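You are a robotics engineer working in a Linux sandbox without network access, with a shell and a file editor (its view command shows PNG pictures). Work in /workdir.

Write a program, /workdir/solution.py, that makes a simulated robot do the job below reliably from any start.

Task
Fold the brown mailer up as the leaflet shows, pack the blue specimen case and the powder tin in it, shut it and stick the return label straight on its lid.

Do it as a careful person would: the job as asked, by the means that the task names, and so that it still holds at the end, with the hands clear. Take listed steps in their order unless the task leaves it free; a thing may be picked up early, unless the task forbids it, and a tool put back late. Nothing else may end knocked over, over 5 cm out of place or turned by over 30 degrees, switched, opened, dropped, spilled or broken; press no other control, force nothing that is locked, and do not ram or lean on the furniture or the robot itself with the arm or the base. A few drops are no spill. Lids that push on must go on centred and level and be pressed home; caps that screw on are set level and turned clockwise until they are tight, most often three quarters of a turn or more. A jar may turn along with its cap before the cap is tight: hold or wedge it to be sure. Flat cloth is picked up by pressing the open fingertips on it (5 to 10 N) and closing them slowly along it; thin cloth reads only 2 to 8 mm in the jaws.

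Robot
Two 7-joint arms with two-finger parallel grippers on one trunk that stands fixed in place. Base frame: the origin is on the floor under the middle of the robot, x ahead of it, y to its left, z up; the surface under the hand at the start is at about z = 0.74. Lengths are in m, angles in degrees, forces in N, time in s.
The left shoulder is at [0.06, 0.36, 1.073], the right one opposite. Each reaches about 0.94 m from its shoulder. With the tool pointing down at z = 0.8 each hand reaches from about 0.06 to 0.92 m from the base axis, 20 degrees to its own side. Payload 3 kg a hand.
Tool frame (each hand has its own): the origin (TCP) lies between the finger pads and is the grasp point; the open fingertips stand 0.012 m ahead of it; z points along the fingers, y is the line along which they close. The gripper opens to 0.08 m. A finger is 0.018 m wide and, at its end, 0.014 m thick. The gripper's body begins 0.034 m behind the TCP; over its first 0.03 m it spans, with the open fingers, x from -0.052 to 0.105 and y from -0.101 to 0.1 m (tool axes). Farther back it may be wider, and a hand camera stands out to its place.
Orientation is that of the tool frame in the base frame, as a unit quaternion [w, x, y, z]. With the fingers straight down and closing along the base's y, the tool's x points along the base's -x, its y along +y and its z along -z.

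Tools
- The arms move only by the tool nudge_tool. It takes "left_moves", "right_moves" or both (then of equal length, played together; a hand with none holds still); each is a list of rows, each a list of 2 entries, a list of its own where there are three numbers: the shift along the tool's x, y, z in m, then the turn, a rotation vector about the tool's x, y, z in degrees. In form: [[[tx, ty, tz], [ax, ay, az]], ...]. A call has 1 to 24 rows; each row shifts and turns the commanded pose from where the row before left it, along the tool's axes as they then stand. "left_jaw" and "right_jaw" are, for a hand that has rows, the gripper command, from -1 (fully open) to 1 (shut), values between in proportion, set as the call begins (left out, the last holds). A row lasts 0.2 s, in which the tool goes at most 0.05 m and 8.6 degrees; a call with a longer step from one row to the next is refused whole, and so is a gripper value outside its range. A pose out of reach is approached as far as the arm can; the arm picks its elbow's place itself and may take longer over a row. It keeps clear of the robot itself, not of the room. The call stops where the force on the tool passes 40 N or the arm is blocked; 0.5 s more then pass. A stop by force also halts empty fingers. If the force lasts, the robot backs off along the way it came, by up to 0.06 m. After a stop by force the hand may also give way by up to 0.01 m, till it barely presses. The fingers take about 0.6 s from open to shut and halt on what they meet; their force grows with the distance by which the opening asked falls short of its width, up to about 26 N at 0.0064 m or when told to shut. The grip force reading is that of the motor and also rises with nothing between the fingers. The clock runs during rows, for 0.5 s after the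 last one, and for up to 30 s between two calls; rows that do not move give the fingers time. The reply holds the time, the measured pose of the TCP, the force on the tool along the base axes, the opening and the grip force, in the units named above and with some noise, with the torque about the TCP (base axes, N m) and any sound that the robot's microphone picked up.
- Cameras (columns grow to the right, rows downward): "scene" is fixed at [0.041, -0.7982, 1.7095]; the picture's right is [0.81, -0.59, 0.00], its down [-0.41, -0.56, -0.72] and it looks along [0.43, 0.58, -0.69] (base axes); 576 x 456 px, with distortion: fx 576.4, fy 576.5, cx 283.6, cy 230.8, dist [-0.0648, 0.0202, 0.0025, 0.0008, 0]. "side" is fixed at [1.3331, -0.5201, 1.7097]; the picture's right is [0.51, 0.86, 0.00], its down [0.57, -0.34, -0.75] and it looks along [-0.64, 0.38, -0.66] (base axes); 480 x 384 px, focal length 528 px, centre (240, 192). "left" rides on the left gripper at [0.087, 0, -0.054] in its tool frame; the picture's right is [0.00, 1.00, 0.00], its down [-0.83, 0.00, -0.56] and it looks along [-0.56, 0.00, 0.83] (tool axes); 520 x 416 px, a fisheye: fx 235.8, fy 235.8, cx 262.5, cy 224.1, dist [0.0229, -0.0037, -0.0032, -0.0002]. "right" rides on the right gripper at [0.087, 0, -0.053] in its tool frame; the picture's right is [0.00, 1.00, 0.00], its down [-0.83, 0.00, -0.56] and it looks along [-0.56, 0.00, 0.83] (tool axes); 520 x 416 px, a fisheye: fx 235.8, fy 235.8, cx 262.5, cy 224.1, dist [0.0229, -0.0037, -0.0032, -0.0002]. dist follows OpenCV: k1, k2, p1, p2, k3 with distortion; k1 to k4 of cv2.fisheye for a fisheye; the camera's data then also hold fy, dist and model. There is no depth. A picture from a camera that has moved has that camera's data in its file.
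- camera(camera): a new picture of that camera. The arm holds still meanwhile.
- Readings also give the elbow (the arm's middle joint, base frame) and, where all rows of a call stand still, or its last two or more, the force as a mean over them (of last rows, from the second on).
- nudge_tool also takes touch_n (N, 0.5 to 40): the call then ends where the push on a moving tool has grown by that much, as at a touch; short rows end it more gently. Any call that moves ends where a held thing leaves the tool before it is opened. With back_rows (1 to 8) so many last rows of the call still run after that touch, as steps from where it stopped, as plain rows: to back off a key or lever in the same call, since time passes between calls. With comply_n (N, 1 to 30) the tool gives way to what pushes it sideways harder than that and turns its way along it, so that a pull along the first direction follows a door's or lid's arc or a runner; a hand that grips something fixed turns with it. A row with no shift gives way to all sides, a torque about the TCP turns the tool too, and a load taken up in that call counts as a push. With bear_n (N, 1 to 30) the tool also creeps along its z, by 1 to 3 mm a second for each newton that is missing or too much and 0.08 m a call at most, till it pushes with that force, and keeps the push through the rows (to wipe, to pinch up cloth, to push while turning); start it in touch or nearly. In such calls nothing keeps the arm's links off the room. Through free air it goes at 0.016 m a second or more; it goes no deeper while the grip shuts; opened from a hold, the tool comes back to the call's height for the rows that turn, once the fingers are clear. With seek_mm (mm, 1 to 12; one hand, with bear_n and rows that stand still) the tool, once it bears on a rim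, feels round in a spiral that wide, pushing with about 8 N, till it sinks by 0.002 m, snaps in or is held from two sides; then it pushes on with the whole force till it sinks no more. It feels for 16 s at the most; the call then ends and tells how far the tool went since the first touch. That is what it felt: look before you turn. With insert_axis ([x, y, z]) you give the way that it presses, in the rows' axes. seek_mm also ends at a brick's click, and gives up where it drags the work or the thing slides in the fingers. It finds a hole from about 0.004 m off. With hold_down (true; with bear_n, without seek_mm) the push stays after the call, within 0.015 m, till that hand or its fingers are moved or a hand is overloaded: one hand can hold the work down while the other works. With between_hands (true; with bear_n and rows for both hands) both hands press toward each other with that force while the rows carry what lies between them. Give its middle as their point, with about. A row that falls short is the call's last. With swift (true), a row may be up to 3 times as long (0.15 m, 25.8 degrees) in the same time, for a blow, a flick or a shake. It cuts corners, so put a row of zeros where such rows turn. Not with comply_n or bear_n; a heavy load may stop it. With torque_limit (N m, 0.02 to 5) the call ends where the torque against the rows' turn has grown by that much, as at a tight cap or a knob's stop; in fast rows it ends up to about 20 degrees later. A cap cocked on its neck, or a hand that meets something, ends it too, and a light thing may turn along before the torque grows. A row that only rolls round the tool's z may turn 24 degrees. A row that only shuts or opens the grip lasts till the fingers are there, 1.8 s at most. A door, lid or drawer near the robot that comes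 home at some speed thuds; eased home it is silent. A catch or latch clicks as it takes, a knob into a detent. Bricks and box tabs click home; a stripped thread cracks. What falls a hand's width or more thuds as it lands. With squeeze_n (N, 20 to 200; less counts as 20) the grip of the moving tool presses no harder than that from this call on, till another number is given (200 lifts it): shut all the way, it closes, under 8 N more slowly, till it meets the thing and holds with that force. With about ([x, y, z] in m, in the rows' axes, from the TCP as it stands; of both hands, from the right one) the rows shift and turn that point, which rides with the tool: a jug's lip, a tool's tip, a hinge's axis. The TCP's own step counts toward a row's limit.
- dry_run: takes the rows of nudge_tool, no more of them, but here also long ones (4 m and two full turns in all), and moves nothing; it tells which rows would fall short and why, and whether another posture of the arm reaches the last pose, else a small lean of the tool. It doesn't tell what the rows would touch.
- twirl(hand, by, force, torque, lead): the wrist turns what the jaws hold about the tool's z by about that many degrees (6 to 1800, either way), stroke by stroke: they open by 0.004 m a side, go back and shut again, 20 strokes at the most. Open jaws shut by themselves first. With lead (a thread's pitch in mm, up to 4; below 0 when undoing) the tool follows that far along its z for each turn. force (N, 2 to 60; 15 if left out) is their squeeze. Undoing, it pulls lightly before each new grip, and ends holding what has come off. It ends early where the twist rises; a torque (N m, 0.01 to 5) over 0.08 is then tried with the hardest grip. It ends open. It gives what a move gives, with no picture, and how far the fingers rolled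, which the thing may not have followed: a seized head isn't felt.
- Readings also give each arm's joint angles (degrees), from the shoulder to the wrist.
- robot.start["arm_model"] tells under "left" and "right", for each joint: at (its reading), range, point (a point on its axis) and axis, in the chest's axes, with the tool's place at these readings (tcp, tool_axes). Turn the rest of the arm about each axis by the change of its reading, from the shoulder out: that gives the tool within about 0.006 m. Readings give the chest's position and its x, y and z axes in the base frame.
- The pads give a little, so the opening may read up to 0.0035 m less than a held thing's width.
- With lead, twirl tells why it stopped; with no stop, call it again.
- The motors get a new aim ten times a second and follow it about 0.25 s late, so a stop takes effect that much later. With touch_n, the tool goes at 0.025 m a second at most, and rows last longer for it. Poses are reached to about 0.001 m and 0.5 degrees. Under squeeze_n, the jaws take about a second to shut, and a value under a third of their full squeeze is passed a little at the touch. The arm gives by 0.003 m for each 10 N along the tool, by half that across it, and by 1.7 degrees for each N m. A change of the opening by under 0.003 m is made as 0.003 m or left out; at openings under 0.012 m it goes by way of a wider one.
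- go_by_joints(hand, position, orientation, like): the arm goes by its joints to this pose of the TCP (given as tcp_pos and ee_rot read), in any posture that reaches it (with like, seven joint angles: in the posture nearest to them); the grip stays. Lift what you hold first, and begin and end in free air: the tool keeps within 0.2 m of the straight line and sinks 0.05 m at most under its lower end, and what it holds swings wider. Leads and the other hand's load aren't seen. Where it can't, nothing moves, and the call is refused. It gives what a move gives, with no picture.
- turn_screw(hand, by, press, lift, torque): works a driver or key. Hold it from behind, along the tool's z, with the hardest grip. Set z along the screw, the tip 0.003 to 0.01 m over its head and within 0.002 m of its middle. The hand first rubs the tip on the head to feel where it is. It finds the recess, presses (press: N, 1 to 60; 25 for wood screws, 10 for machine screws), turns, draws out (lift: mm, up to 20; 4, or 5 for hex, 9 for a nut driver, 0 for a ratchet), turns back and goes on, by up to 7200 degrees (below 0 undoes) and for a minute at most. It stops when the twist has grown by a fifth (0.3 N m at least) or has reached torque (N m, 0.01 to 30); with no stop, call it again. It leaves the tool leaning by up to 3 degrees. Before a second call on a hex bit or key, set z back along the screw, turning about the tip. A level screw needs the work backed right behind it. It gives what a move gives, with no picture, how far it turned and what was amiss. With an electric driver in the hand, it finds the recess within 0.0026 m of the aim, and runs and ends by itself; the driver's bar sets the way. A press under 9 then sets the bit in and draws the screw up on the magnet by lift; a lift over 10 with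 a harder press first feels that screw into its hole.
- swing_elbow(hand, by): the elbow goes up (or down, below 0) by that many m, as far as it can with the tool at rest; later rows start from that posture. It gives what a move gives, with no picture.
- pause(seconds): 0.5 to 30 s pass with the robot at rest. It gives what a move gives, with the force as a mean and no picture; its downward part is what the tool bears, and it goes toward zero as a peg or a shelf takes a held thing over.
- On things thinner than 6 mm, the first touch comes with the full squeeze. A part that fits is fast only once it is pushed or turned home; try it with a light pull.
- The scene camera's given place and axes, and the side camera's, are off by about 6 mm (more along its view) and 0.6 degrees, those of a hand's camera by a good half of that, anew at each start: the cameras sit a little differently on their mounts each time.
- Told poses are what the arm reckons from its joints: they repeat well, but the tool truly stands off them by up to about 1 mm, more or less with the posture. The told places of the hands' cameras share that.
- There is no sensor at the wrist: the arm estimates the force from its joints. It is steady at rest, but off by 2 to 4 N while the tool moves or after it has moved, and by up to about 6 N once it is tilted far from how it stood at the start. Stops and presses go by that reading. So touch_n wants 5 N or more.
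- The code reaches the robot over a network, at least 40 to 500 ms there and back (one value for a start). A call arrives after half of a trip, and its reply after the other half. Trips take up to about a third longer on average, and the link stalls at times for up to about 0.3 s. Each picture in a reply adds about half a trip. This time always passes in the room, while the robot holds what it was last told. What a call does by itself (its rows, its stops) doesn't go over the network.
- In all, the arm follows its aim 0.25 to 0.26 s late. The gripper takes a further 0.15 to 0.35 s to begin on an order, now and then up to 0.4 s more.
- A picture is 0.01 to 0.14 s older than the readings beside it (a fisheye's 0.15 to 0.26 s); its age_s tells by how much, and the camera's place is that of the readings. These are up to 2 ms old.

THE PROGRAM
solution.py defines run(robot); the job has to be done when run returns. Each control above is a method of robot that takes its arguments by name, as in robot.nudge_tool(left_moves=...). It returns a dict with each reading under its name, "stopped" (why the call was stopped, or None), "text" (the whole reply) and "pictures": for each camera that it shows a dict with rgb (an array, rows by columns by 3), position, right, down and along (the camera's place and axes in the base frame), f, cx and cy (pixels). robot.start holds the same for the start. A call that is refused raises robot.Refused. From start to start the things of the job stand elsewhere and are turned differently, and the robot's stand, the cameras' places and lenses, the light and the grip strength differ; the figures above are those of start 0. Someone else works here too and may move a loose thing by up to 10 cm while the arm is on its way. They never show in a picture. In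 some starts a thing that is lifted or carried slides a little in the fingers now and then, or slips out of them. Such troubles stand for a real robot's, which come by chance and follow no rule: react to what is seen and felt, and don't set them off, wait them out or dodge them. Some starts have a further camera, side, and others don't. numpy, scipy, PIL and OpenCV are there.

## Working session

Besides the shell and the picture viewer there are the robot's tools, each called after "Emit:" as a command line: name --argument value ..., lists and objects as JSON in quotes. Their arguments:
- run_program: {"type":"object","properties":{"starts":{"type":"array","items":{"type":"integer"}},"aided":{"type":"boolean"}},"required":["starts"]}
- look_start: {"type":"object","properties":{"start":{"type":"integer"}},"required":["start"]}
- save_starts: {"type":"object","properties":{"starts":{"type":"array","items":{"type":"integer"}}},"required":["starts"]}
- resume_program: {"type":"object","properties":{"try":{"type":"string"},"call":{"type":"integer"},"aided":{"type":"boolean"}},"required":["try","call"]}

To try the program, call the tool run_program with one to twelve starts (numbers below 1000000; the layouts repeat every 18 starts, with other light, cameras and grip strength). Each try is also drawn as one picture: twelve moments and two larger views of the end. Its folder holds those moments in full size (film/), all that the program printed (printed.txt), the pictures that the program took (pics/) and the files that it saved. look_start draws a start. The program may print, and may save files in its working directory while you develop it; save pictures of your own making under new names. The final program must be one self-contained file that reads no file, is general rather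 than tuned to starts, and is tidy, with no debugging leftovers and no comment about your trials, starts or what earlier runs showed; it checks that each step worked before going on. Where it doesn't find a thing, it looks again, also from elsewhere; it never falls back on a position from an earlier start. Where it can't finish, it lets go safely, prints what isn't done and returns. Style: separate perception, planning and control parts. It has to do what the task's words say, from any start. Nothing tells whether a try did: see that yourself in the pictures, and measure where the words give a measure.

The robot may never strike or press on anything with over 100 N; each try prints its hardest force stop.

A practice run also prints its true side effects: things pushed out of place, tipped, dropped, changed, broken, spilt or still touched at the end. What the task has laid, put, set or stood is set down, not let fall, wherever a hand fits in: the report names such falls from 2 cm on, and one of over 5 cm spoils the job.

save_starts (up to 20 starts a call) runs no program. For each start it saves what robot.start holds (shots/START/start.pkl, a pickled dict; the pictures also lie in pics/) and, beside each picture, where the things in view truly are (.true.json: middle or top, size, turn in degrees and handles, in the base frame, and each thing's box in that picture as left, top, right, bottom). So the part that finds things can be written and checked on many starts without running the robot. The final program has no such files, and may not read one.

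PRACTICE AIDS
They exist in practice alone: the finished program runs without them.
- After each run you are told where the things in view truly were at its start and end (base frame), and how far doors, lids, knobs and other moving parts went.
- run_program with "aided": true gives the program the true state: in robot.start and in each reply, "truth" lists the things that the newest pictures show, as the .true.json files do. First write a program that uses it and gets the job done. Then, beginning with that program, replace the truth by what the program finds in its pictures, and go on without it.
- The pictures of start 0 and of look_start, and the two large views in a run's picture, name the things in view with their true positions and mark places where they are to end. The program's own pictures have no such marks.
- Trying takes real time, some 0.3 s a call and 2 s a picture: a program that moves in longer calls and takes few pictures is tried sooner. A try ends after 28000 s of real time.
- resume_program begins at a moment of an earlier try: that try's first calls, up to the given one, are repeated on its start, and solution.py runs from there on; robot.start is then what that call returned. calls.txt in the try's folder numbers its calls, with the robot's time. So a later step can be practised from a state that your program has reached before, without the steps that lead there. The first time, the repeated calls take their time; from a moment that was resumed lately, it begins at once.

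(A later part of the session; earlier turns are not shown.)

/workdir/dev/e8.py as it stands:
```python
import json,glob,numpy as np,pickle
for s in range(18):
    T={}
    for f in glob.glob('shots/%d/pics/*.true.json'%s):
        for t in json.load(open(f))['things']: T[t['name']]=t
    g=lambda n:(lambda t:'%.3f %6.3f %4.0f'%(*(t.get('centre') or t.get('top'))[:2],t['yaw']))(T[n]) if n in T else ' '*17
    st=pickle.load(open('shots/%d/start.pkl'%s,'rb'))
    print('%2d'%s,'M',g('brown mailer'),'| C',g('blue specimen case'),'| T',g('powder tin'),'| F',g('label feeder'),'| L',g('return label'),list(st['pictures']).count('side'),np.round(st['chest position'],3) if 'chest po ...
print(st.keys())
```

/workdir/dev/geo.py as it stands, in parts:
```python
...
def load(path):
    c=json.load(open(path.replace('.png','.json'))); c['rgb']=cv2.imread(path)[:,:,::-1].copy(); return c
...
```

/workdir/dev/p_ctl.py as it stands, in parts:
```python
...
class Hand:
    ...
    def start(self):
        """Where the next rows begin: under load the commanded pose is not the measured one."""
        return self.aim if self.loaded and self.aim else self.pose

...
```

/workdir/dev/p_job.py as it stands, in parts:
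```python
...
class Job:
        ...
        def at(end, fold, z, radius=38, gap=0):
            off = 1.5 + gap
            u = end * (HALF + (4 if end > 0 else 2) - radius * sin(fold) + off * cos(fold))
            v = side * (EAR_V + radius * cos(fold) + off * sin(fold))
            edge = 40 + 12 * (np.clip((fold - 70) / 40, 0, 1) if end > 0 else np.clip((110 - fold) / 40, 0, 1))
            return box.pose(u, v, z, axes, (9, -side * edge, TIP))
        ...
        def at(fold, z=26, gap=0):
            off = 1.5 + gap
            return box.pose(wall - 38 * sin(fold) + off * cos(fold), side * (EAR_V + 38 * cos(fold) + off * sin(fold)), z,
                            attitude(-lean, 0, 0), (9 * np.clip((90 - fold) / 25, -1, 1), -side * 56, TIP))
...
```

```bash
cd /workdir; tail -15 runs/039_start0/printed.txt; tail -30 runs/039_start0/calls.txt | cut -c1-200; ls runs/039_start0 runs/039_start0/pics | tail -20; cat dev/geo.py; cat dev/lt.py; python3 dev/e8.py
```

```text
{'name': 'return label', 'centre': [0.531, -0.348, 0.816], 'size': [0.06, 0.08, 0.0], 'yaw': -86.0, 'tilt': 0, 'foot_top_z': [0.815, 0.816]}
   * nudge right hand out of reach, approached as far as the arm can: row 12 (row 12: joint 5 at its end (1 is at the shoulder); short by 0.007 m and 3.0 degrees
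   * nudge right hand out of reach, approached as far as the arm can: row 1 (row 1: joint 5 at its end (1 is at the shoulder); short by 0.007 m and 3.0 degrees)
TROUBLE the right hand fell 7 mm short clock: 585.3
left_tcp_pos: [0.4262, 0.1756, 0.8751]
left_ee_rot: [-0.489, -0.511, 0.521, -0.478]
left_ft_force: [-1.5, 1.3, 0.9]
left_wrist_torque: [-0.18, 0.05, 0.25]
left_gripper_width: 0.0499
left_grasp_force: 0.1
left_joint angles: [109.3, -49.4, -117.4, 148.8, 59.4, 48.8, 22.2]
left_elbow: [0.217, 0.5861, 1.25]
right_tcp_pos: [0.4445, -0.3541, 0.8533]
right_ee_rot: [-0.321, 0.658, -0.612, 0.3
trouble  t585 [0.431, -0.027, 0.741] -2.3 tilt 0 lwt=94 low=90 liw=86 llw=100 l=92 tf=88 fw=90 bw=91 rwt=92 row=90 F [-2  1  1] [4 0 1] w 49.9 39.5
313 550.6 s nudge_tool
314 551.0 s camera
315 553.1 s nudge_tool
316 553.4 s camera
317 553.9 s camera
318 556.9 s nudge_tool
319 558.1 s nudge_tool
320 558.4 s camera
321 559.8 s nudge_tool
322 560.1 s camera
323 561.3 s nudge_tool
324 561.6 s camera
325 562.8 s nudge_tool
326 563.1 s camera
327 564.8 s nudge_tool
328 565.1 s camera
329 566.5 s nudge_tool
330 569.3 s nudge_tool
331 569.6 s camera
332 572.6 s nudge_tool
333 572.9 s camera
334 574.5 s nudge_tool
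335 574.8 s camera
336 576.0 s nudge_tool
337 577.6 s nudge_tool
338 577.9 s camera
339 578.4 s camera
340 584.3 s nudge_tool
341 585.3 s nudge_tool
342 585.6 s camera
375_side.json
375_side.png
377_side.json
377_side.png
379_side.json
379_side.png
381_side.json
381_side.png
385_side.json
385_side.png
387_side.json
387_side.png
389_side.json
389_side.png
392_side.json
392_side.png
393_side.json
393_side.png
396_side.json
396_side.png
import numpy as np, cv2, json, pickle
from scipy.spatial.transform import Rotation as Rot
def project(cam, P):
    P=np.asarray(P,float); sh=P.shape[:-1]
    d=P.reshape(-1,3)-np.asarray(cam['position'])
    x=d@np.asarray(cam['right']); y=d@np.asarray(cam['down']); z=d@np.asarray(cam['along'])
    f=cam['f']; fy=cam.get('fy',f); k=cam.get('dist'); m=cam.get('model')
    if m=='fisheye':
        r=np.hypot(x,y); th=np.arctan2(r,z); t2=th*th
        td=th*(1+t2*(k[0]+t2*(k[1]+t2*(k[2]+t2*k[3]))))
        s=td/np.maximum(r,1e-9); u=x*s; v=y*s
    else:
        z=np.maximum(z,1e-3); u=x/z; v=y/z
        if k is not None:
            r2=u*u+v*v; g=1+r2*(k[0]+r2*(k[1]+r2*k[4]))
            u,v=u*g+2*k[2]*u*v+k[3]*(r2+2*u*u), v*g+k[2]*(r2+2*v*v)+2*k[3]*u*v
    return np.stack([cam['cx']+f*u,cam['cy']+fy*v],-1).reshape(sh+(2,))
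def rays(cam, uv):
    uv=np.asarray(uv,float).reshape(-1,2)
    f=cam['f']; fy=cam.get('fy',f); k=cam.get('dist'); m=cam.get('model')
    u=(uv[:,0]-cam['cx'])/f; v=(uv[:,1]-cam['cy'])/fy
    if m=='fisheye':
        td=np.hypot(u,v); th=td.copy()
        for _ in range(12):
            t2=th*th; th=td/(1+t2*(k[0]+t2*(k[1]+t2*(k[2]+t2*k[3]))))
        s=np.sin(th)/np.maximum(td,1e-9); d=np.stack([u*s,v*s,np.cos(th)],-1)
    else:
        x,y=u.copy(),v.copy()
        if k is not None:
            for _ in range(10):
                r2=x*x+y*y; g=1+r2*(k[0]+r2*(k[1]+r2*k[4]))
                x=(u-2*k[2]*x*y-k[3]*(r2+2*x*x))/g; y=(v-k[2]*(r2+2*y*y)-2*k[3]*x*y)/g
        d=np.stack([x,y,np.ones_like(x)],-1); d/=np.linalg.norm(d,axis=1,keepdims=True)
    return d@np.array([cam['right'],cam['down'],cam['along']])
def on_plane(cam,uv,z):
    d=rays(cam,uv); p=np.asarray(cam['position']); return p+d*((z-p[2])/d[:,2])[:,None]
def tri(cams,uvs):
    A=np.zeros((3,3)); b=np.zeros(3)
    for c,uv in zip(cams,uvs):
        d=rays(c,uv)[0]; M=np.eye(3)-np.outer(d,d); A+=M; b+=M@np.asarray(c['position'])
    return np.linalg.solve(A,b)
def load(path):
    c=json.load(open(path.replace('.png','.json'))); c['rgb']=cv2.imread(path)[:,:,::-1].copy(); return c
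def warp(cam,o,ex,ey,w,h):
    j,i=np.meshgrid(np.arange(w),np.arange(h))
    P=np.asarray(o)+j[...,None]*np.asarray(ex)+i[...,None]*np.asarray(ey)
    uv=project(cam,P).astype(np.float32)
    return cv2.remap(cam['rgb'],uv[...,0],uv[...,1],cv2.INTER_CUBIC)
def save(p,rgb): cv2.imwrite(p,np.ascontiguousarray(rgb[:,:,::-1]))
"""local test: python3 dev/lt.py FROM 'step;step' [views] [k=v ...]   (state saved under each step's name)"""
import sys,time,traceback; sys.path.insert(0,'dev')
from sim import Sim
for n in ('p_ctl','p_job','aid','exp'): exec(compile(open('dev/%s.py'%n).read(),n,'exec'))
kw=dict(x=.42,y=-.03,yaw=0); kw.update({a.split('=')[0]:eval(a.split('=')[1]) for a in sys.argv[4:]})
r=Sim(**kw); tag=''.join(sys.argv[4:])
if sys.argv[1]!='-': r.restore(open('st/'+sys.argv[1]+tag,'rb').read())
if len(sys.argv)>3: VIEWS[:]=[dict(az=v[0],el=v[1],size=v[2] if len(v)>2 else .5) for v in eval(sys.argv[3])]
j=Job(r); j.box=j.locate(); j.site=Frame(.42,-.02,0)
for h in r.h: H=j.rig.hand[1 if h=='left' else -1]; H.aim=(r.h[h]['p'].copy(),r.h[h]['R'].copy()); H.loaded=np.linalg.norm(r.h[h]['F'])>3
try:
    for s in sys.argv[2].split(';'):
        eval('j.'+s+('' if '(' in s else '()')); open('st/'+''.join(c for c in s if c.isalnum() or c in '_-')+tag,'wb').write(r.state())
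except Trouble as e: print('TROUBLE',e); j.mark('trouble')
if r.frames: r.film()
 0 M 0.535 -0.007  -93 | C 0.519  0.277 -102 | T 0.634  0.325  -96 | F 0.574 -0.346  -86 | L 0.531 -0.348  -86 1 [ 0.    -0.     1.073]
 1 M 0.562 -0.078  -59 | C 0.580  0.231 -116 | T 0.715  0.282  -90 | F 0.661 -0.352  -76 | L 0.619 -0.363  -76 1 [-0.    -0.     1.073]
 2 M 0.579  0.091 -131 | C 0.536  0.357  -88 | T 0.662  0.394  -84 | F 0.606 -0.266  -92 | L 0.563 -0.264  -92 1 [-0.     0.     1.073]
 3 M 0.525 -0.052 -110 | C 0.484  0.300  -71 | T 0.635  0.352 -103 | F 0.578 -0.311  -80 | L 0.536 -0.319  -80 1 [-0.     0.     1.073]
 4 M 0.583 -0.022  -88 | C 0.539  0.280 -106 | T 0.678  0.240  -88 | F 0.647 -0.372  -83 | L 0.605 -0.377  -83 1 [-0.     0.     1.073]
 5 M 0.512 -0.076  -64 | C 0.513  0.238  -57 | T 0.636  0.304 -111 | F 0.592 -0.373  -94 | L 0.549 -0.370  -94 1 [-0.     0.     1.073]
 6 M 0.563  0.092  -93 | C 0.526  0.421  -94 | T 0.701  0.422 -114 | F 0.644 -0.219  -95 | L 0.601 -0.215  -95 1 [-0.     0.     1.073]
 7 M 0.570 -0.049  -91 | C 0.552  0.262 -121 | T 0.689  0.281  -68 | F 0.659 -0.394 -107 | L 0.618 -0.381 -107 1 [-0.     0.     1.073]
 8 M 0.520 -0.008  -63 | C 0.501  0.318  -71 | T 0.635  0.350  -67 | F 0.591 -0.336 -121 | L 0.554 -0.314 -121 1 [-0.    -0.     1.073]
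 9 M 0.563  0.151 -118 | C 0.544  0.389  -95 | T 0.702  0.395  -60 | F                   | L 0.624 -0.185 -120 1 [-0.    -0.     1.073]
10 M 0.542 -0.048 -106 | C 0.508  0.288  -77 | T 0.656  0.321 -121 | F 0.570 -0.344  -82 | L 0.528 -0.351  -82 1 [0.    0.    1.073]
11 M 0.587 -0.006 -110 | C 0.643  0.397  -63 | T 0.749  0.349 -127 | F 0.713 -0.261  -96 | L 0.670 -0.256  -96 1 [ 0.    -0.     1.073]
12 M 0.544 -0.036 -106 | C 0.473  0.268 -117 | T 0.636  0.225 -101 | F 0.591 -0.360  -75 | L 0.549 -0.371  -75 1 [ 0.    -0.     1.073]
13 M 0.512  0.032 -126 | C 0.537  0.293 -109 | T 0.631  0.298  -65 | F 0.612 -0.316  -90 | L 0.569 -0.316  -90 1 [0.    0.    1.073]
14 M 0.495 -0.035  -95 | C 0.518  0.273  -87 | T 0.621  0.270  -93 | F 0.590 -0.387  -85 | L 0.547 -0.391  -85 1 [0.    0.    1.073]
15 M 0.548  0.141 -118 | C 0.470  0.399  -75 | T 0.641  0.444  -81 | F 0.606 -0.225 -101 | L 0.564 -0.217 -101 1 [-0.     0.     1.073]
16 M 0.481 -0.010  -66 | C 0.486  0.364 -113 | T 0.634  0.398 -109 | F 0.572 -0.295  -94 | L 0.529 -0.293  -94 1 [-0.    -0.     1.073]
17 M 0.496  0.005  -95 | C 0.503  0.294  -82 | T 0.635  0.308 -122 | F 0.584 -0.334  -73 | L 0.543 -0.346  -73 1 [-0.     0.     1.073]
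dict_keys(['stopped', 'text', 'clock', 'left_tcp_pos', 'left_ee_rot', 'left_ft_force', 'left_wrist_torque', 'left_gripper_width', 'left_grasp_force', 'left_joint angles', 'left_elbow', 'right_tcp_pos', 'right_ee_rot', 'right_ft_force', 'right_wrist_torque', 'right_gripper_width', 'right_grasp_force', 'right_joint angles', 'right_elbow', 'chest position', 'chest axes', 'pictures', 'arm_model'])
```

```bash
cd /workdir; cat dev/sim.py; cat shots/0/pics/000_scene.true.json | python3 -c "
import json,sys
for t in json.load(sys.stdin)['things']: print(json.dumps(t)[:420])"
```

```text
"""Local stand-in for the robot: my own rough model of mailer and hands."""
import os,warnings; os.environ['MUJOCO_GL']='disable'
import numpy as np, mujoco, cv2, copy, pickle
from scipy.spatial.transform import Rotation as Rot
def mir(P,su=1,sv=1): return [(su*u,sv*v) for u,v in P]
EAR=[(55.5,85),(113.5,85),(111.5,108),(99,132),(60,132),(55.5,128)]
WING=[(118,76.8),(120,88),(126,100),(136,112),(149,123),(161,131),(191,131),(208,76.8)]
PAN={'base':(None,None,None,[(-51.5,-88.3),(51.5,-88.3),(51.5,88.3),(-51.5,88.3)],0),
 'front wall':('base',(-51.5,0),(0,1),[(-51.5,-85),(-114.3,-85),(-114.3,85),(-51.5,85)],170),
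 'back wall':('base',(51.5,0),(0,-1),[(51.5,-85),(114.3,-85),(114.3,85),(51.5,85)],170),
 'lid':('back wall',(114.3,0),(0,-1),[(114.3,-77.5),(214.3,-77.5),(214.3,77.5),(114.3,77.5)],155),
 'tuck flap':('lid',(214.3,0),(0,-1),[(214.3,-71),(255,-71),(268,-58),(268,58),(255,71),(214.3,71)],142)}
for n,s in (('left',1),('right',-1)):
    PAN[n+' front ear']=('front wall',(-84,85*s),(s,0),mir(EAR,-1,s),58)
    PAN[n+' back ear']=('back wall',(84,85*s),(s,0),mir(EAR,1,s),58)
    PAN[n+' lid wing']=('lid',(163,76.8*s),(s,0),mir(WING,1,s),90)
    PAN[n+' outer wall']=('base',(0,88.3*s),(s,0),mir([(-53,88.3),(53,88.3),(53,151.4),(-53,151.4)],1,s),106)
    PAN[n+' wall top']=(n+' outer wall',(0,151.4*s),(s,0),mir([(-49,151.4),(49,151.4),(49,158.1),(-49,158.1)],1,s),98)
    PAN[n+' inner wall']=(n+' wall top',(0,158.1*s),(s,0),mir([(-49,158.1),(49,158.1),(46.5,219.2),(-46.5,219.2)],1,s),98)
def f(*a): return ' '.join('%.6g'%x for x in a)
DOWN=np.array([[-1.,0,0],[0,1,0],[0,0,-1]])
class Refused(Exception): pass
class Sim:
    Refused=Refused
    def __init__(s,x=.535,y=-.007,yaw=-3,keep=.56,k=.16,gam=1,edge=.365,mu=.65,mut=.45,feeder=(.574,-.346,4),case=(.519,.277,-102),tin=(.634,.325),log=True,seed=0,noise=.0004):
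        s.keep=keep; s.log=log; s.rng=np.random.default_rng(seed); s.noise=noise; s.edge=edge
        A='';
        def body(n):
            nonlocal A
            par,piv,ax,P,L=PAN[n]; P=np.array(P)/1e3
            A+=f'<mesh name="{n}" vertex="{f(*[c for u,v in P for z in (-.0015,.0015) for c in (u,v,z)])}"/>'
            if par is None: t=f'<body name="{n}" pos="{f(x,y,.7415)}" euler="0 0 {yaw}"><freejoint/>'
            else:
                kk=k*(L/170)**gam
                t=f'<body name="{n}"><joint name="{n}" pos="{f(piv[0]/1e3,piv[1]/1e3,0)}" axis="{f(*ax,0)}" stiffness="{kk}" damping="{kk*.02}" frictionloss="{kk*.04}" armature="2e-5" range="-70 175" solreflimit=".004 1" solimplimit=".99 .999 .001"/>'
            t+=f'<geom name="{n}" type="mesh" mesh="{n}" density="170" friction=".62" rgba=".75 .58 .36 1"/>'
            if 'inner' in n: t+=f'<site name="{n}" pos="{f(0,.2192*np.sign(P[0,1]),0)}"/>'
            if par is None: t+=''.join(f'<site name="slot {m}" pos="{f(0,.0816*q,.0019)}"/>' for m,q in (('left',1),('right',-1)))
            return t+''.join(body(c) for c in PAN if PAN[c][0]==n)+'</body>'
        B=body('base'); H=''; E=''; U=''
        def box(n,a,b,c,col='.9 .9 .9 1',ex=''): return f'<geom name="{n}" type="box" pos="{f(*[(p[0]+p[1])/2e3 for p in (a,b,c)])}" size="{f(*[abs(p[0]-p[1])/2e3 for p in (a,b,c)])}" rgba="{col}" {ex}/>'
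        def hull(n,secs):
            nonlocal A
            A+=f'<mesh name="{n}" vertex="{f(*[c/1e3 for z,x0,x1,y0,y1 in secs for xx in (x0,x1) for yy in (y0,y1) for c in (xx,yy,z)])}"/>'
        hull('hb',[(-34,-19,19,-100,100),(-50,-26,26,-102,102),(-100,-31,31,-100,100),(-110,-31,31,-45,45)])
        hull('f1',[(12.2,-8,8,2,13),(11.2,-9,9,2,14),(-36,-10.5,10.5,3,26)]); hull('f-1',[(12.2,-8,8,-2,-13),(11.2,-9,9,-2,-14),(-36,-10.5,10.5,-3,-26)])
        for h,col in (('left','.6 .8 1 1'),('right','1 .7 .7 1')):
            ex='mass="0" friction=".4"'
            H+=f'<body name="{h}" gravcomp="1"><inertial pos="0 0 0" mass="3" diaginertia=".02 .02 .02"/>'+''.join(f'<joint name="{h}{i}" type="slide" axis="{a}" damping="250"/>' for i,a in enumerate(('1 0 0','0 1 0','0 0 1')))+f'<joint name="{h}r" type="ball" damping="1.6"/>'
            H+=f'<geom name="{h} body" type="mesh" mesh="hb" rgba="{col}" {ex}/>'+box(h+' block',(-53,-25),(-17,17),(-45,-83),'.2 .2 .2 1',ex)+box(h+' cam',(80,114),(-15,15),(-50,-83),'.3 .3 .3 1',ex)+box(h+' bracket',(25,90),(-12,12),(-68,-83),'.3 .3 .3 1',ex)
            H+=f'<geom name="{h} link7" type="cylinder" size=".045 .04" pos="0 0 -.15" rgba="{col}" {ex}/><geom name="{h} link6" type="cylinder" size=".055 .06" pos="0 0 -.25" rgba="{col}" {ex}/>'
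            for q in (1,-1):
                H+=f'<body name="{h} f{q}" gravcomp="1"><joint name="{h} f{q}" type="slide" axis="0 {q} 0" range="0 .04" damping="60" armature=".2"/><geom name="{h} finger{q}" type="mesh" mesh="f{q}" mass=".05" friction="{mu}" rgba=".35 .35 .4 1"/>'+''.join(f'<geom name="{h} finger{q}#{a}{c}" type="sphere" size=".002" pos="{a*.007} {q*.002} {.002+c*.008}" mass="0" friction="{mu}" rgba=".3 .3 .3 1"/>' for a in (-1,0,1) for c in (-1,0,1))+'</body>'
            H+='</body>'; E+=f'<joint joint1="{h} f1" joint2="{h} f-1" solref=".004 1" solimp=".99 .999 .001"/><connect name="tab {h}" site1="{h} inner wall" site2="slot {h}" active="false" solref=".01 1"/>'
            U+=f'<exclude body1="{h} f1" body2="{h} f-1"/><exclude body1="{h} outer wall" body2="{h} inner wall"/>'
        xml=f'''<mujoco><option timestep=".001" integrator="implicitfast" cone="elliptic" impratio="10" noslip_iterations="3"><flag multiccd="enable"/></option>
<default><geom solref=".004 1" solimp=".98 .998 .0005"/></default><asset>{A}</asset><worldbody>
{box('table',(edge*1e3,1300),(-900,900),(700,740),'.85 .85 .7 1',f'friction="{mut}" priority="1"')}
<geom name="feeder" type="box" size=".06 .059 .0375" pos="{f(feeder[0],feeder[1],.7775)}" euler="0 0 {feeder[2]}" rgba=".25 .25 .3 1"/>
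<geom name="leaflet" type="box" size=".002 .21 .15" pos=".885 -.02 .876" euler="0 25 0" rgba="1 1 1 1"/>
<body name="blue specimen case" pos="{f(case[0],case[1],.749)}" euler="0 0 {case[2]}"><freejoint/><geom name="case" type="box" size=".038 .024 .009" mass=".04" friction=".45" rgba=".1 .3 .9 1"/></body>
<body name="powder tin" pos="{f(tin[0],tin[1],.749)}"><freejoint/><geom name="tin" type="cylinder" size=".0245 .009" mass=".04" friction=".45" rgba=".6 .6 .6 1"/></body>
{B}{H}</worldbody><equality>{E}</equality><contact>{U}</contact></mujoco>'''
        s.m=m=mujoco.MjModel.from_xml_string(xml); s.d=d=mujoco.MjData(m)
        s.J=[n for n in PAN if n!='base']; s.qa=np.array([m.joint(n).qposadr[0] for n in s.J])
        s.keep=np.array([keep*(.94 if n=='back wall' else 1) for n in s.J])
        s.h={}; s.rest=np.zeros(len(s.J))
        for h,p in (('left',(.5916,.3554,1.0518)),('right',(.516,-.1548,1.0747))):
            j=m.joint(h+'0'); o=dict(q=j.qposadr[0],v=j.dofadr[0],p=np.array(p),R=DOWN.copy(),w=.08,wc=.08,F=np.zeros(3),hold=None,sq=26.)
            d.qpos[o['q']:o['q']+3]=p; d.qpos[o['q']+3:o['q']+7]=[0,0,1,0]; d.qpos[o['q']+7:o['q']+9]=.04; s.h[h]=o
        s.gn=[m.geom(i).name for i in range(m.ngeom)]; s.hits={}; s.frames=[]; s.calls=0; s.sound=''
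        mujoco.mj_forward(m,d); s.start=s.reply(None)
    def state(s): return pickle.dumps((s.d.qpos.copy(),s.d.qvel.copy(),s.rest.copy(),s.d.eq_active.copy(),s.h,s.d.time))
    def restore(s,b):
        s.d.qpos[:],s.d.qvel[:],s.rest[:],s.d.eq_active[:],s.h,s.d.time=pickle.loads(b); mujoco.mj_forward(s.m,s.d); s.start=s.reply(None)
    def pose(s,h):
        o=s.h[h]; R=np.zeros(9); mujoco.mju_quat2Mat(R,s.d.qpos[o['q']+3:o['q']+7]); return s.d.qpos[o['q']:o['q']+3].copy(),R.reshape(3,3)
    def tick(s,vel={}):
        m,d=s.m,s.d; dt=.004
        for h,o in s.h.items():
            v,w=vel.get(h,(np.zeros(3),np.zeros(3)))
            if o['hold'] is not None and h not in vel:
                ax,n=o['hold']; v=ax*np.clip((n+o['F']@ax)*.002,-.01,.01)
            o['p']=o['p']+v*dt
            if w.any():
                q=np.zeros(4); a=np.linalg.norm(w); mujoco.mju_axisAngle2Quat(q,w/a,a*dt); Q=np.zeros(9); mujoco.mju_quat2Mat(Q,q); o['R']=Q.reshape(3,3)@o['R']
            p,R=s.pose(h); e=o['p']-p; z=R[:,2]; F=6600*e-3300*z*(z@e); D=R.T@o['R']; r=.5*np.array([D[2,1]-D[1,2],D[0,2]-D[2,0],D[1,0]-D[0,1]])
            d.qfrc_applied[o['v']:o['v']+3]=F+250*v; d.qfrc_applied[o['v']+3:o['v']+6]=34*r+1.6*(R.T@w)
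            o['F']=.8*o['F']+.2*d.qfrc_constraint[o['v']:o['v']+3]
            o['wc']+=np.clip(o['w']-o['wc'],-.13*dt,.13*dt)
            d.qfrc_applied[o['v']+6:o['v']+8]=np.clip((o['wc']-d.qpos[o['q']+7]-d.qpos[o['q']+8])*4000,-o['sq'],26)
        q=d.qpos[s.qa]; s.rest=np.minimum(np.maximum(s.rest,np.minimum(q-.227,np.where(q>0,s.keep*q,9))),q+.4)
        e=q-s.rest; m.qpos_spring[s.qa]=q-np.where(e>.227,.227+.04*(e-.227),e)
        mujoco.mj_step(m,d,4)
    def watch(s):
        m,d=s.m,s.d; F=np.zeros(6); acc={}
        for i in range(d.ncon):
            a,b=sorted((s.gn[d.contact.geom1[i]].split('#')[0],s.gn[d.contact.geom2[i]].split('#')[0]))
            if any(k in a+b for k in ('body','block','cam','bracket','link','finger','feeder','leaflet')):
                mujoco.mj_contactForce(m,d,i,F); k=(a+'~'+b).replace('finger-1','f').replace('finger1','f'); acc[k]=acc.get(k,0)+F[0]
        for k,v in acc.items(): s.hits[k]=max(s.hits.get(k,0),v)
        for h in s.h:
            e=m.equality('tab '+h).id
            if not d.eq_active[e] and np.linalg.norm(d.site(h+' inner wall').xpos-d.site('slot '+h).xpos)<.002: d.eq_active[e]=1; s.sound='heard: click'
    def idle(s,t):
        for i in range(int(t/.02)):
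            for j in range(5): s.tick()
            s.watch()
    def nudge_tool(s,left_moves=None,right_moves=None,left_jaw=None,right_jaw=None,touch_n=None,bear_n=None,hold_down=False,insert_axis=None,squeeze_n=None,**kw):
        assert not kw,kw
        mv={h:r for h,r in (('left',left_moves),('right',right_moves)) if r}; stop=None; n=len(list(mv.values())[0]); assert n<=24
        for h,j in (('left',left_jaw),('right',right_jaw)):
            if h in mv:
                s.h[h]['hold']=None
                if j is not None: s.h[h]['w']=.04*(1-j) if j<1 else -.01
                if squeeze_n: s.h[h]['sq']=min(26,squeeze_n)
        F0={h:s.h[h]['F'].copy() for h in mv}; goal={h:(s.h[h]['p'].copy(),s.h[h]['R'].copy()) for h in mv}
        for i in range(n):
            vel={}; T=.2
            for h in mv:
                t,r=np.array(mv[h][i][0],float),np.array(mv[h][i][1],float)
                if np.linalg.norm(t)>.05 or (np.linalg.norm(r)>8.6 and (r[0] or r[1] or abs(r[2])>24)): raise Refused('long row')
                if touch_n: T=max(T,np.ceil(np.linalg.norm(t)/.025/.02)*.02)
                vel[h]=(s.h[h]['R']@t,s.h[h]['R']@np.radians(r))
            for k in range(int(round(T/.02))):
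                V={h:(v/T,w/T) for h,(v,w) in vel.items()}
                if bear_n:
                    for h in mv:
                        o=s.h[h]; ax=o['R']@np.array(insert_axis if insert_axis is not None else (0,0,1.)); miss=bear_n+o['F']@ax
                        V[h]=(V[h][0]+ax*np.clip(miss*.002,-.03,.03),V[h][1])
                for j in range(5): s.tick(V)
                s.watch()
                for h,o in s.h.items():
                    if np.linalg.norm(o['F'])>40: stop=f'stopped in row {i+1} ({h} hand): the force on the tool passed its limit at {np.linalg.norm(o["F"]):.0f} N'
                    elif touch_n and h in mv and np.linalg.norm(o['F']-F0[h])>touch_n: stop=f'stopped in row {i+1} ({h} hand): the force on the tool changed by as much as was asked'
                if stop: break
            if stop:
                for h in mv: s.h[h]['p'],s.h[h]['R']=s.pose(h)
                break
        if hold_down and not stop:
            for h in mv: o=s.h[h]; o['hold']=(o['R']@np.array(insert_axis if insert_axis is not None else (0,0,1.)),bear_n)
        s.idle(.5); return s.reply(stop)
    def pause(s,seconds): s.idle(min(seconds,1)); return s.reply(None)
    def camera(s,camera): r=s.reply(None); r['pictures']={camera:None}; return r
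    def truth(s):
        d=s.d; T=[]
        for n,name in (('base','brown mailer'),('blue specimen case',)*2,('powder tin',)*2):
            b=d.body(n); R=b.xmat.reshape(3,3); T.append(dict(name=name,centre=b.xpos.round(4).tolist(),yaw=round(np.degrees(np.arctan2(-R[1,1],-R[0,1])),1) if n=='base' else round(np.degrees(np.arctan2(R[1,0],R[0,0]))),tilt=round(np.degrees(np.arccos(min(1,R[2,2]))),1)))
        for n,q in zip(s.J,s.qa):
            b=d.body(n); R=b.xmat.reshape(3,3); T.append(dict(name='brown mailer '+n,now=round(np.degrees(d.qpos[q]),1),pivot=d.joint(n).xanchor.tolist(),axis=d.joint(n).xaxis.tolist()))
        return T
    def reply(s,stop):
        r=dict(stopped=stop,text=s.sound,clock=s.d.time,pictures={},truth=s.truth()); s.sound=''; s.calls+=1
        for h,o in s.h.items():
            p,R=s.pose(h); r[h+'_tcp_pos']=p.tolist(); r[h+'_ee_rot']=s.d.qpos[o['q']+3:o['q']+7].tolist(); r[h+'_ft_force']=o['F'].round(1).tolist()
            r[h+'_gripper_width']=round(float(s.d.qpos[o['q']+7]+s.d.qpos[o['q']+8]),4); r[h+'_grasp_force']=-s.d.qfrc_applied[o['v']+6]
        return r
    def gap(s):
        a=[i for i,n in enumerate(s.gn) if '#' not in n and n.startswith('left') and not n[5:] in [k[5:] for k in PAN]]; b=[i for i,n in enumerate(s.gn) if '#' not in n and n.startswith('right') and not n[6:] in [k[6:] for k in PAN]]
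        return min(mujoco.mj_geomDistance(s.m,s.d,i,j,.3,None) or 1 for i in a for j in b)
    def report(s,tag=''):
        T=s.truth(); short=lambda k:''.join(w[0] for w in k.split()[2:])
        print('%-10s t%.0f'%(tag,s.d.time),np.round(T[0]['centre'],3),T[0]['yaw'],'tilt',T[0]['tilt'],' '.join('%s=%.0f'%(short(t['name']),t['now']) for t in T[3:] if abs(t['now'])>2.5 and not (s.d.eq_active.all() and abs(t['now']-90)<4 and ('wall' in t['name'] or 'ear' in t['name']))),'gap%.0f'%(s.gap()*1e3))
        if s.hits: print('      ',', '.join('%s %.1f'%(k.replace('left','L').replace('right','R'),v) for k,v in s.hits.items() if v>.05))
        s.hits={}
    def hulls(s):
        from scipy.spatial import ConvexHull
        m=s.m; s.H=[]
        for i in range(m.ngeom):
            z=m.geom_size[i]; t=m.geom_type[i]
            if t==7: k=m.geom_dataid[i]; V=m.mesh_vert[m.mesh_vertadr[k]:m.mesh_vertadr[k]+m.mesh_vertnum[k]].astype(float)
            elif t in (6,2): z=z if t==6 else z[0]; V=np.array([[x,y,w] for x in (-1,1) for y in (-1,1) for w in (-1,1)])*z
            elif t==6: V=np.array([[x,y,w] for x in (-1,1) for y in (-1,1) for w in (-1,1)])*z
            else: V=np.array([[z[0]*np.cos(a),z[0]*np.sin(a),w*z[1]] for a in np.arange(12)*np.pi/6 for w in (-1,1)])
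            c=ConvexHull(V); s.H.append((V,c.simplices,c.equations[:,:3]))
    def shot(s,tag='',az=-130,el=25,size=.5,at=None,W=320,H=260,hide=('leaflet',)):
        m,d=s.m,s.d; at=d.body('base').xpos+[.02,0,.07] if at is None else np.array(at); a,e=np.radians([az,el])
        n=np.array([np.cos(a)*np.cos(e),np.sin(a)*np.cos(e),np.sin(e)]); r=np.cross([0,0,1],n); r/=np.linalg.norm(r); u=np.cross(n,r)
        if not hasattr(s,'H'): s.hulls()
        Z=np.full((H,W),-9.); g=np.full((H,W),-1); im=np.full((H,W,3),.3); A=np.array([r*W/size,-u*W/size,n]); jj,ii=np.meshgrid(np.arange(W),np.arange(H)); L=np.array([-.4,-.3,.85])
        for i,(V,T,N) in enumerate(s.H):
            if '#' in s.gn[i] or s.gn[i] in hide or (s.gn[i]=='feeder' and el<15): continue
            R=d.geom_xmat[i].reshape(3,3); P=(V@R.T+d.geom_xpos[i]-at)@A.T+[W/2,H/2,0]; N=N@R.T
            for t,nn in zip(T,N):
                if nn@n<1e-3: continue
                Q=P[t]; k=np.zeros((H,W),np.uint8); cv2.fillConvexPoly(k,np.round(Q[:,:2]*16).astype(np.int32),1,8,4); k=k>0
                try: c=np.linalg.solve(np.c_[Q[:,:2],np.ones(3)],Q[:,2])
                except Exception: continue
                z=np.clip(c[0]*jj[k]+c[1]*ii[k]+c[2],Q[:,2].min(),Q[:,2].max()); w=z>Z[k]; y,x=ii[k][w],jj[k][w]
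                Z[y,x]=z[w]; g[y,x]=i; im[y,x]=m.geom_rgba[i,:3]*(.62+.38*(nn@L))
        ed=(g!=np.roll(g,1,0))|(g!=np.roll(g,1,1)); im[ed]*=.45; im=(im*255).clip(0,255).astype(np.uint8)
        cv2.putText(im,tag,(3,12),0,.45,(255,60,60),1); s.frames.append(im)
    def film(s,path='v/a.png',cols=4):
        F=s.frames; F=F+[F[0]*0]*(-len(F)%cols); cv2.imwrite(path,np.vstack([np.hstack(F[i:i+cols]) for i in range(0,len(F),cols)])[:,:,::-1])
{"name": "brown mailer", "centre": [0.535, -0.007, 0.741], "size": [0.176, 0.103, 0.003], "yaw": -93.0, "tilt": 0, "foot_top_z": [0.74, 0.743], "box": [221, 227, 297, 290]}
{"name": "blue specimen case", "centre": [0.519, 0.277, 0.749], "size": [0.076, 0.048, 0.018], "yaw": -102.0, "tilt": 0, "foot_top_z": [0.74, 0.758], "box": [178, 182, 205, 208]}
{"name": "brown mailer inside", "top": [0.539, -0.007, 0.743], "size": [0.132, 0.076], "yaw": -93.0}
{"name": "powder tin", "centre": [0.634, 0.325, 0.749], "size": [0.049, 0.049, 0.018], "yaw": -96.0, "tilt": 0, "foot_top_z": [0.74, 0.758], "box": [210, 161, 228, 177]}
{"name": "return label", "centre": [0.531, -0.348, 0.816], "size": [0.06, 0.08, 0.0], "yaw": -86.0, "tilt": 0, "foot_top_z": [0.815, 0.816], "box": [331, 313, 383, 355]}
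{"name": "brown mailer right wall top", "centre": [0.526, -0.162, 0.741], "moves": "turns", "axis": [-1.0, 0.06, 0.0], "pivot": [0.526, -0.158, 0.741], "now": -0.0, "shut_open": [90.0, 0.0], "box": [275, 289, 314, 310]}
{"name": "brown mailer right outer wall", "centre": [0.528, -0.127, 0.741], "moves": "turns", "axis": [-1.0, 0.06, 0.0], "pivot": [0.53, -0.095, 0.741], "now": -0.0, "shut_open": [90.0, 0.0], "box": [258, 270, 314, 310]}
{"name": "brown mailer right inner wall", "centre": [0.524, -0.196, 0.741], "handles": [[0.523, -0.219, 0.741]], "moves": "turns", "axis": [-1.0, 0.06, 0.0], "pivot": [0.526, -0.165, 0.741], "now": -0.0, "shut_open": [90.0, 0.0], "box": [277, 291, 330, 329]}
{"name": "brown mailer right front ear", "centre": [0.447, -0.11, 0.741], "handles": [[0.45, -0.127, 0.741]], "moves": "turns", "axis": [-1.0, 0.06, 0.0], "pivot": [0.446, -0.087, 0.741], "now": -0.0, "shut_open": [90.0, 0.0], "box": [234, 290, 267, 312]}
{"name": "brown mailer right back ear", "centre": [0.61, -0.119, 0.741], "handles": [[0.605, -0.136, 0.741]], "moves": "turns", "axis": [-1.0, 0.06, 0.0], "pivot": [0.613, -0.097, 0.741], "now": 0.0, "shut_open": [90.0, 0.0], "box": [298, 259, 325, 282]}
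{"name": "label feeder", "centre": [0.574, -0.346, 0.777], "size": [0.12, 0.118, 0.075], "yaw": -86.0, "tilt": 0, "foot_top_z": [0.74, 0.815], "box": [331, 291, 415, 377]}
{"name": "brown mailer left inner wall", "centre": [0.545, 0.181, 0.741], "handles": [[0.547, 0.205, 0.741]], "moves": "turns", "axis": [1.0, -0.06, 0.0], "pivot": [0.544, 0.151, 0.741], "now": -0.0, "shut_open": [90.0, 0.0], "box": [198, 199, 242, 226]}
{"name": "brown mailer front wall", "centre": [0.452, -0.002, 0.741], "moves": "turns", "axis": [0.06, 1.0, 0.0], "pivot": [0.483, -0.004, 0.741], "now": 0.0, "shut_open": [90.0, 0.0], "box": [198, 243, 258, 302]}
{"name": "brown mailer back wall", "centre": [0.618, -0.012, 0.741], "moves": "turns", "axis": [-0.06, -1.0, 0.0], "pivot": [0.586, -0.01, 0.741], "now": -0.0, "shut_open": [90.0, 0.0], "box": [258, 217, 319, 270]}
{"name": "brown mailer left wall top", "centre": [0.543, 0.147, 0.741], "moves": "turns", "axis": [1.0, -0.06, 0.0], "pivot": [0.543, 0.144, 0.741], "now": -0.0, "shut_open": [90.0, 0.0], "box": [208, 211, 243, 227]}
{"name": "brown mailer right lid wing", "centre": [0.693, -0.116, 0.741], "handles": [[0.701, -0.14, 0.741]], "moves": "turns", "axis": [-1.0, 0.06, 0.0], "pivot": [0.693, -0.093, 0.741], "now": 0.0, "shut_open": [90.0, 0.0], "box": [318, 241, 357, 264]}
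```

View /workdir/runs/039_start0/film.png

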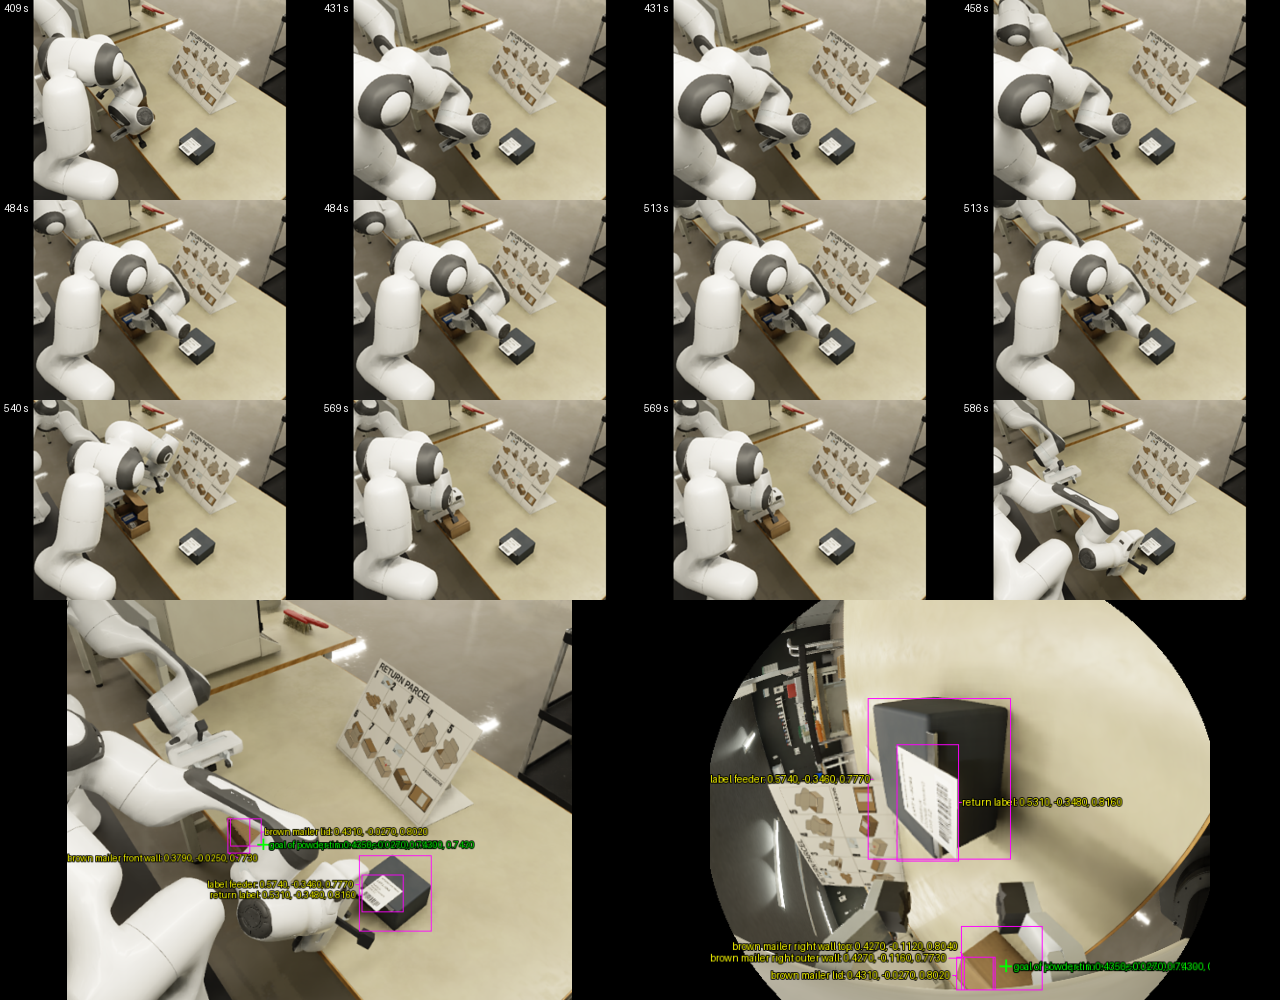

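```bash
cd /workdir; cat > dev/kin.py <<'E'
import numpy as np,pickle
from scipy.spatial.transform import Rotation as Rot
S=pickle.load(open('/workdir/shots/0/start.pkl','rb')); AM=S['arm_model']
class Arm:
    def __init__(s,n):
        a=AM[n]; s.at=np.array(a['at'],float); s.ax=np.array(a['axis'],float); s.ax/=np.linalg.norm(s.ax,axis=1)[:,None]; s.pt=np.array(a['point'])+[0,0,1.0732]; s.rg=np.array(a['range'],float)
        s.tcp=np.array(a['tcp'])+[0,0,1.0732]; s.R=np.array(a['tool_axes'])
        s.R=Rot.from_matrix(s.R).as_matrix()
    def fk(s,q):
        R=np.eye(3); t=np.zeros(3); P=[];A=[]
        for i in range(7):
            P.append(R@s.pt[i]+t); A.append(R@s.ax[i])
            Q=Rot.from_rotvec(s.ax[i]*np.radians(q[i]-s.at[i])).as_matrix()
            t=t+R@(s.pt[i]-Q@s.pt[i]); R=R@Q
        return R@s.tcp+t,R@s.R,np.array(P),np.array(A)
    def ik(s,p,R,q,it=60,null=.05):
        q=np.array(q,float)
        for _ in range(it):
            p0,R0,P,A=s.fk(q); e=np.r_[p-p0,.3*Rot.from_matrix(R@R0.T).as_rotvec()]
            J=np.vstack([np.cross(A,p0-P).T,.3*A.T])
            mid=s.rg.mean(1); half=(s.rg[:,1]-s.rg[:,0])/2; x=(q-mid)/half
            Jp=J.T@np.linalg.inv(J@J.T+1e-5*np.eye(6))
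            d=Jp@e+(np.eye(7)-Jp@J)@(-null*x**5)
            d*=min(1,.2/np.abs(d).max()); q=np.clip(q+np.degrees(d),s.rg[:,0],s.rg[:,1])
        p0,R0,P,A=s.fk(q)
        return q,np.linalg.norm(p-p0)*1e3+np.degrees(Rot.from_matrix(R@R0.T).magnitude()),P
if __name__=='__main__':
    print(AM['right'])
E
python3 dev/kin.py; grep -n "joint angles" runs/039_start0/printed.txt | head; ls runs/039_start0; head -c 600 runs/039_start0/calls.txt
```

```text
{'at': [18.6, -8.22, 5.43, 127.49, 0.86, 60.67, 23.58], 'range': [[-164.0, 164.0], [-99.0, 99.0], [-164.0, 164.0], [6.0, 174.0], [-164.0, 164.0], [-33.0, 179.0], [-209.0, 119.0]], 'point': [[0.06, -0.36, 0.0], [0.06, -0.36, 0.0], [0.0172, -0.3744, 0.3128], [0.0917, -0.3411, 0.3245], [0.4352, -0.19, 0.2085], [0.4352, -0.19, 0.2085], [0.516, -0.1549, 0.1016]], 'axis': [[0.0, 0.0, 1.0], [-0.3189, 0.9478, 0.0], [-0.1355, -0.0456, 0.9897], [-0.4063, 0.9136, -0.0135], [0.7995, 0.3483, -0.4894], [-0.3996, 0.9167, -0.0004], [0.0006, -0.0002, -1.0]], 'slides': [False, False, False, False, False, False, False], 'tcp': [0.516, -0.1549, 0.0016], 'tool_axes': [[-1.0, 0.0005, -0.0006], [0.0005, 1.0, -0.0002], [0.0006, -0.0002, -1.0]]}
26:left_joint angles: [109.3, -49.4, -117.4, 148.8, 59.4, 48.8, 22.2]
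calls.txt
film
film.png
pics
printed.txt
solution.py
1 0.2 s camera
2 2.5 s nudge_tool
3 6.0 s nudge_tool
4 7.8 s nudge_tool
5 8.9 s nudge_tool
6 12.3 s nudge_tool
7 13.5 s nudge_tool
8 14.6 s nudge_tool
9 14.9 s camera
10 15.3 s camera
11 17.5 s nudge_tool
12 19.5 s nudge_tool
13 20.5 s nudge_tool
14 24.4 s nudge_tool
15 25.6 s nudge_tool
16 27.0 s nudge_tool
17 29.4 s nudge_tool
18 29.8 s camera
19 31.3 s nudge_tool
20 33.8 s nudge_tool
21 34.1 s camera
22 40.0 s nudge_tool
23 41.0 s nudge_tool
24 43.0 s nudge_tool
25 44.2 s nudge_tool
26 44.5 s camera
27 48.0 s nudge_tool
28 48.3 s camera
29 51.9 s nudge_tool
30 54.1 s nudge_tool
31 56.9 s pa
```

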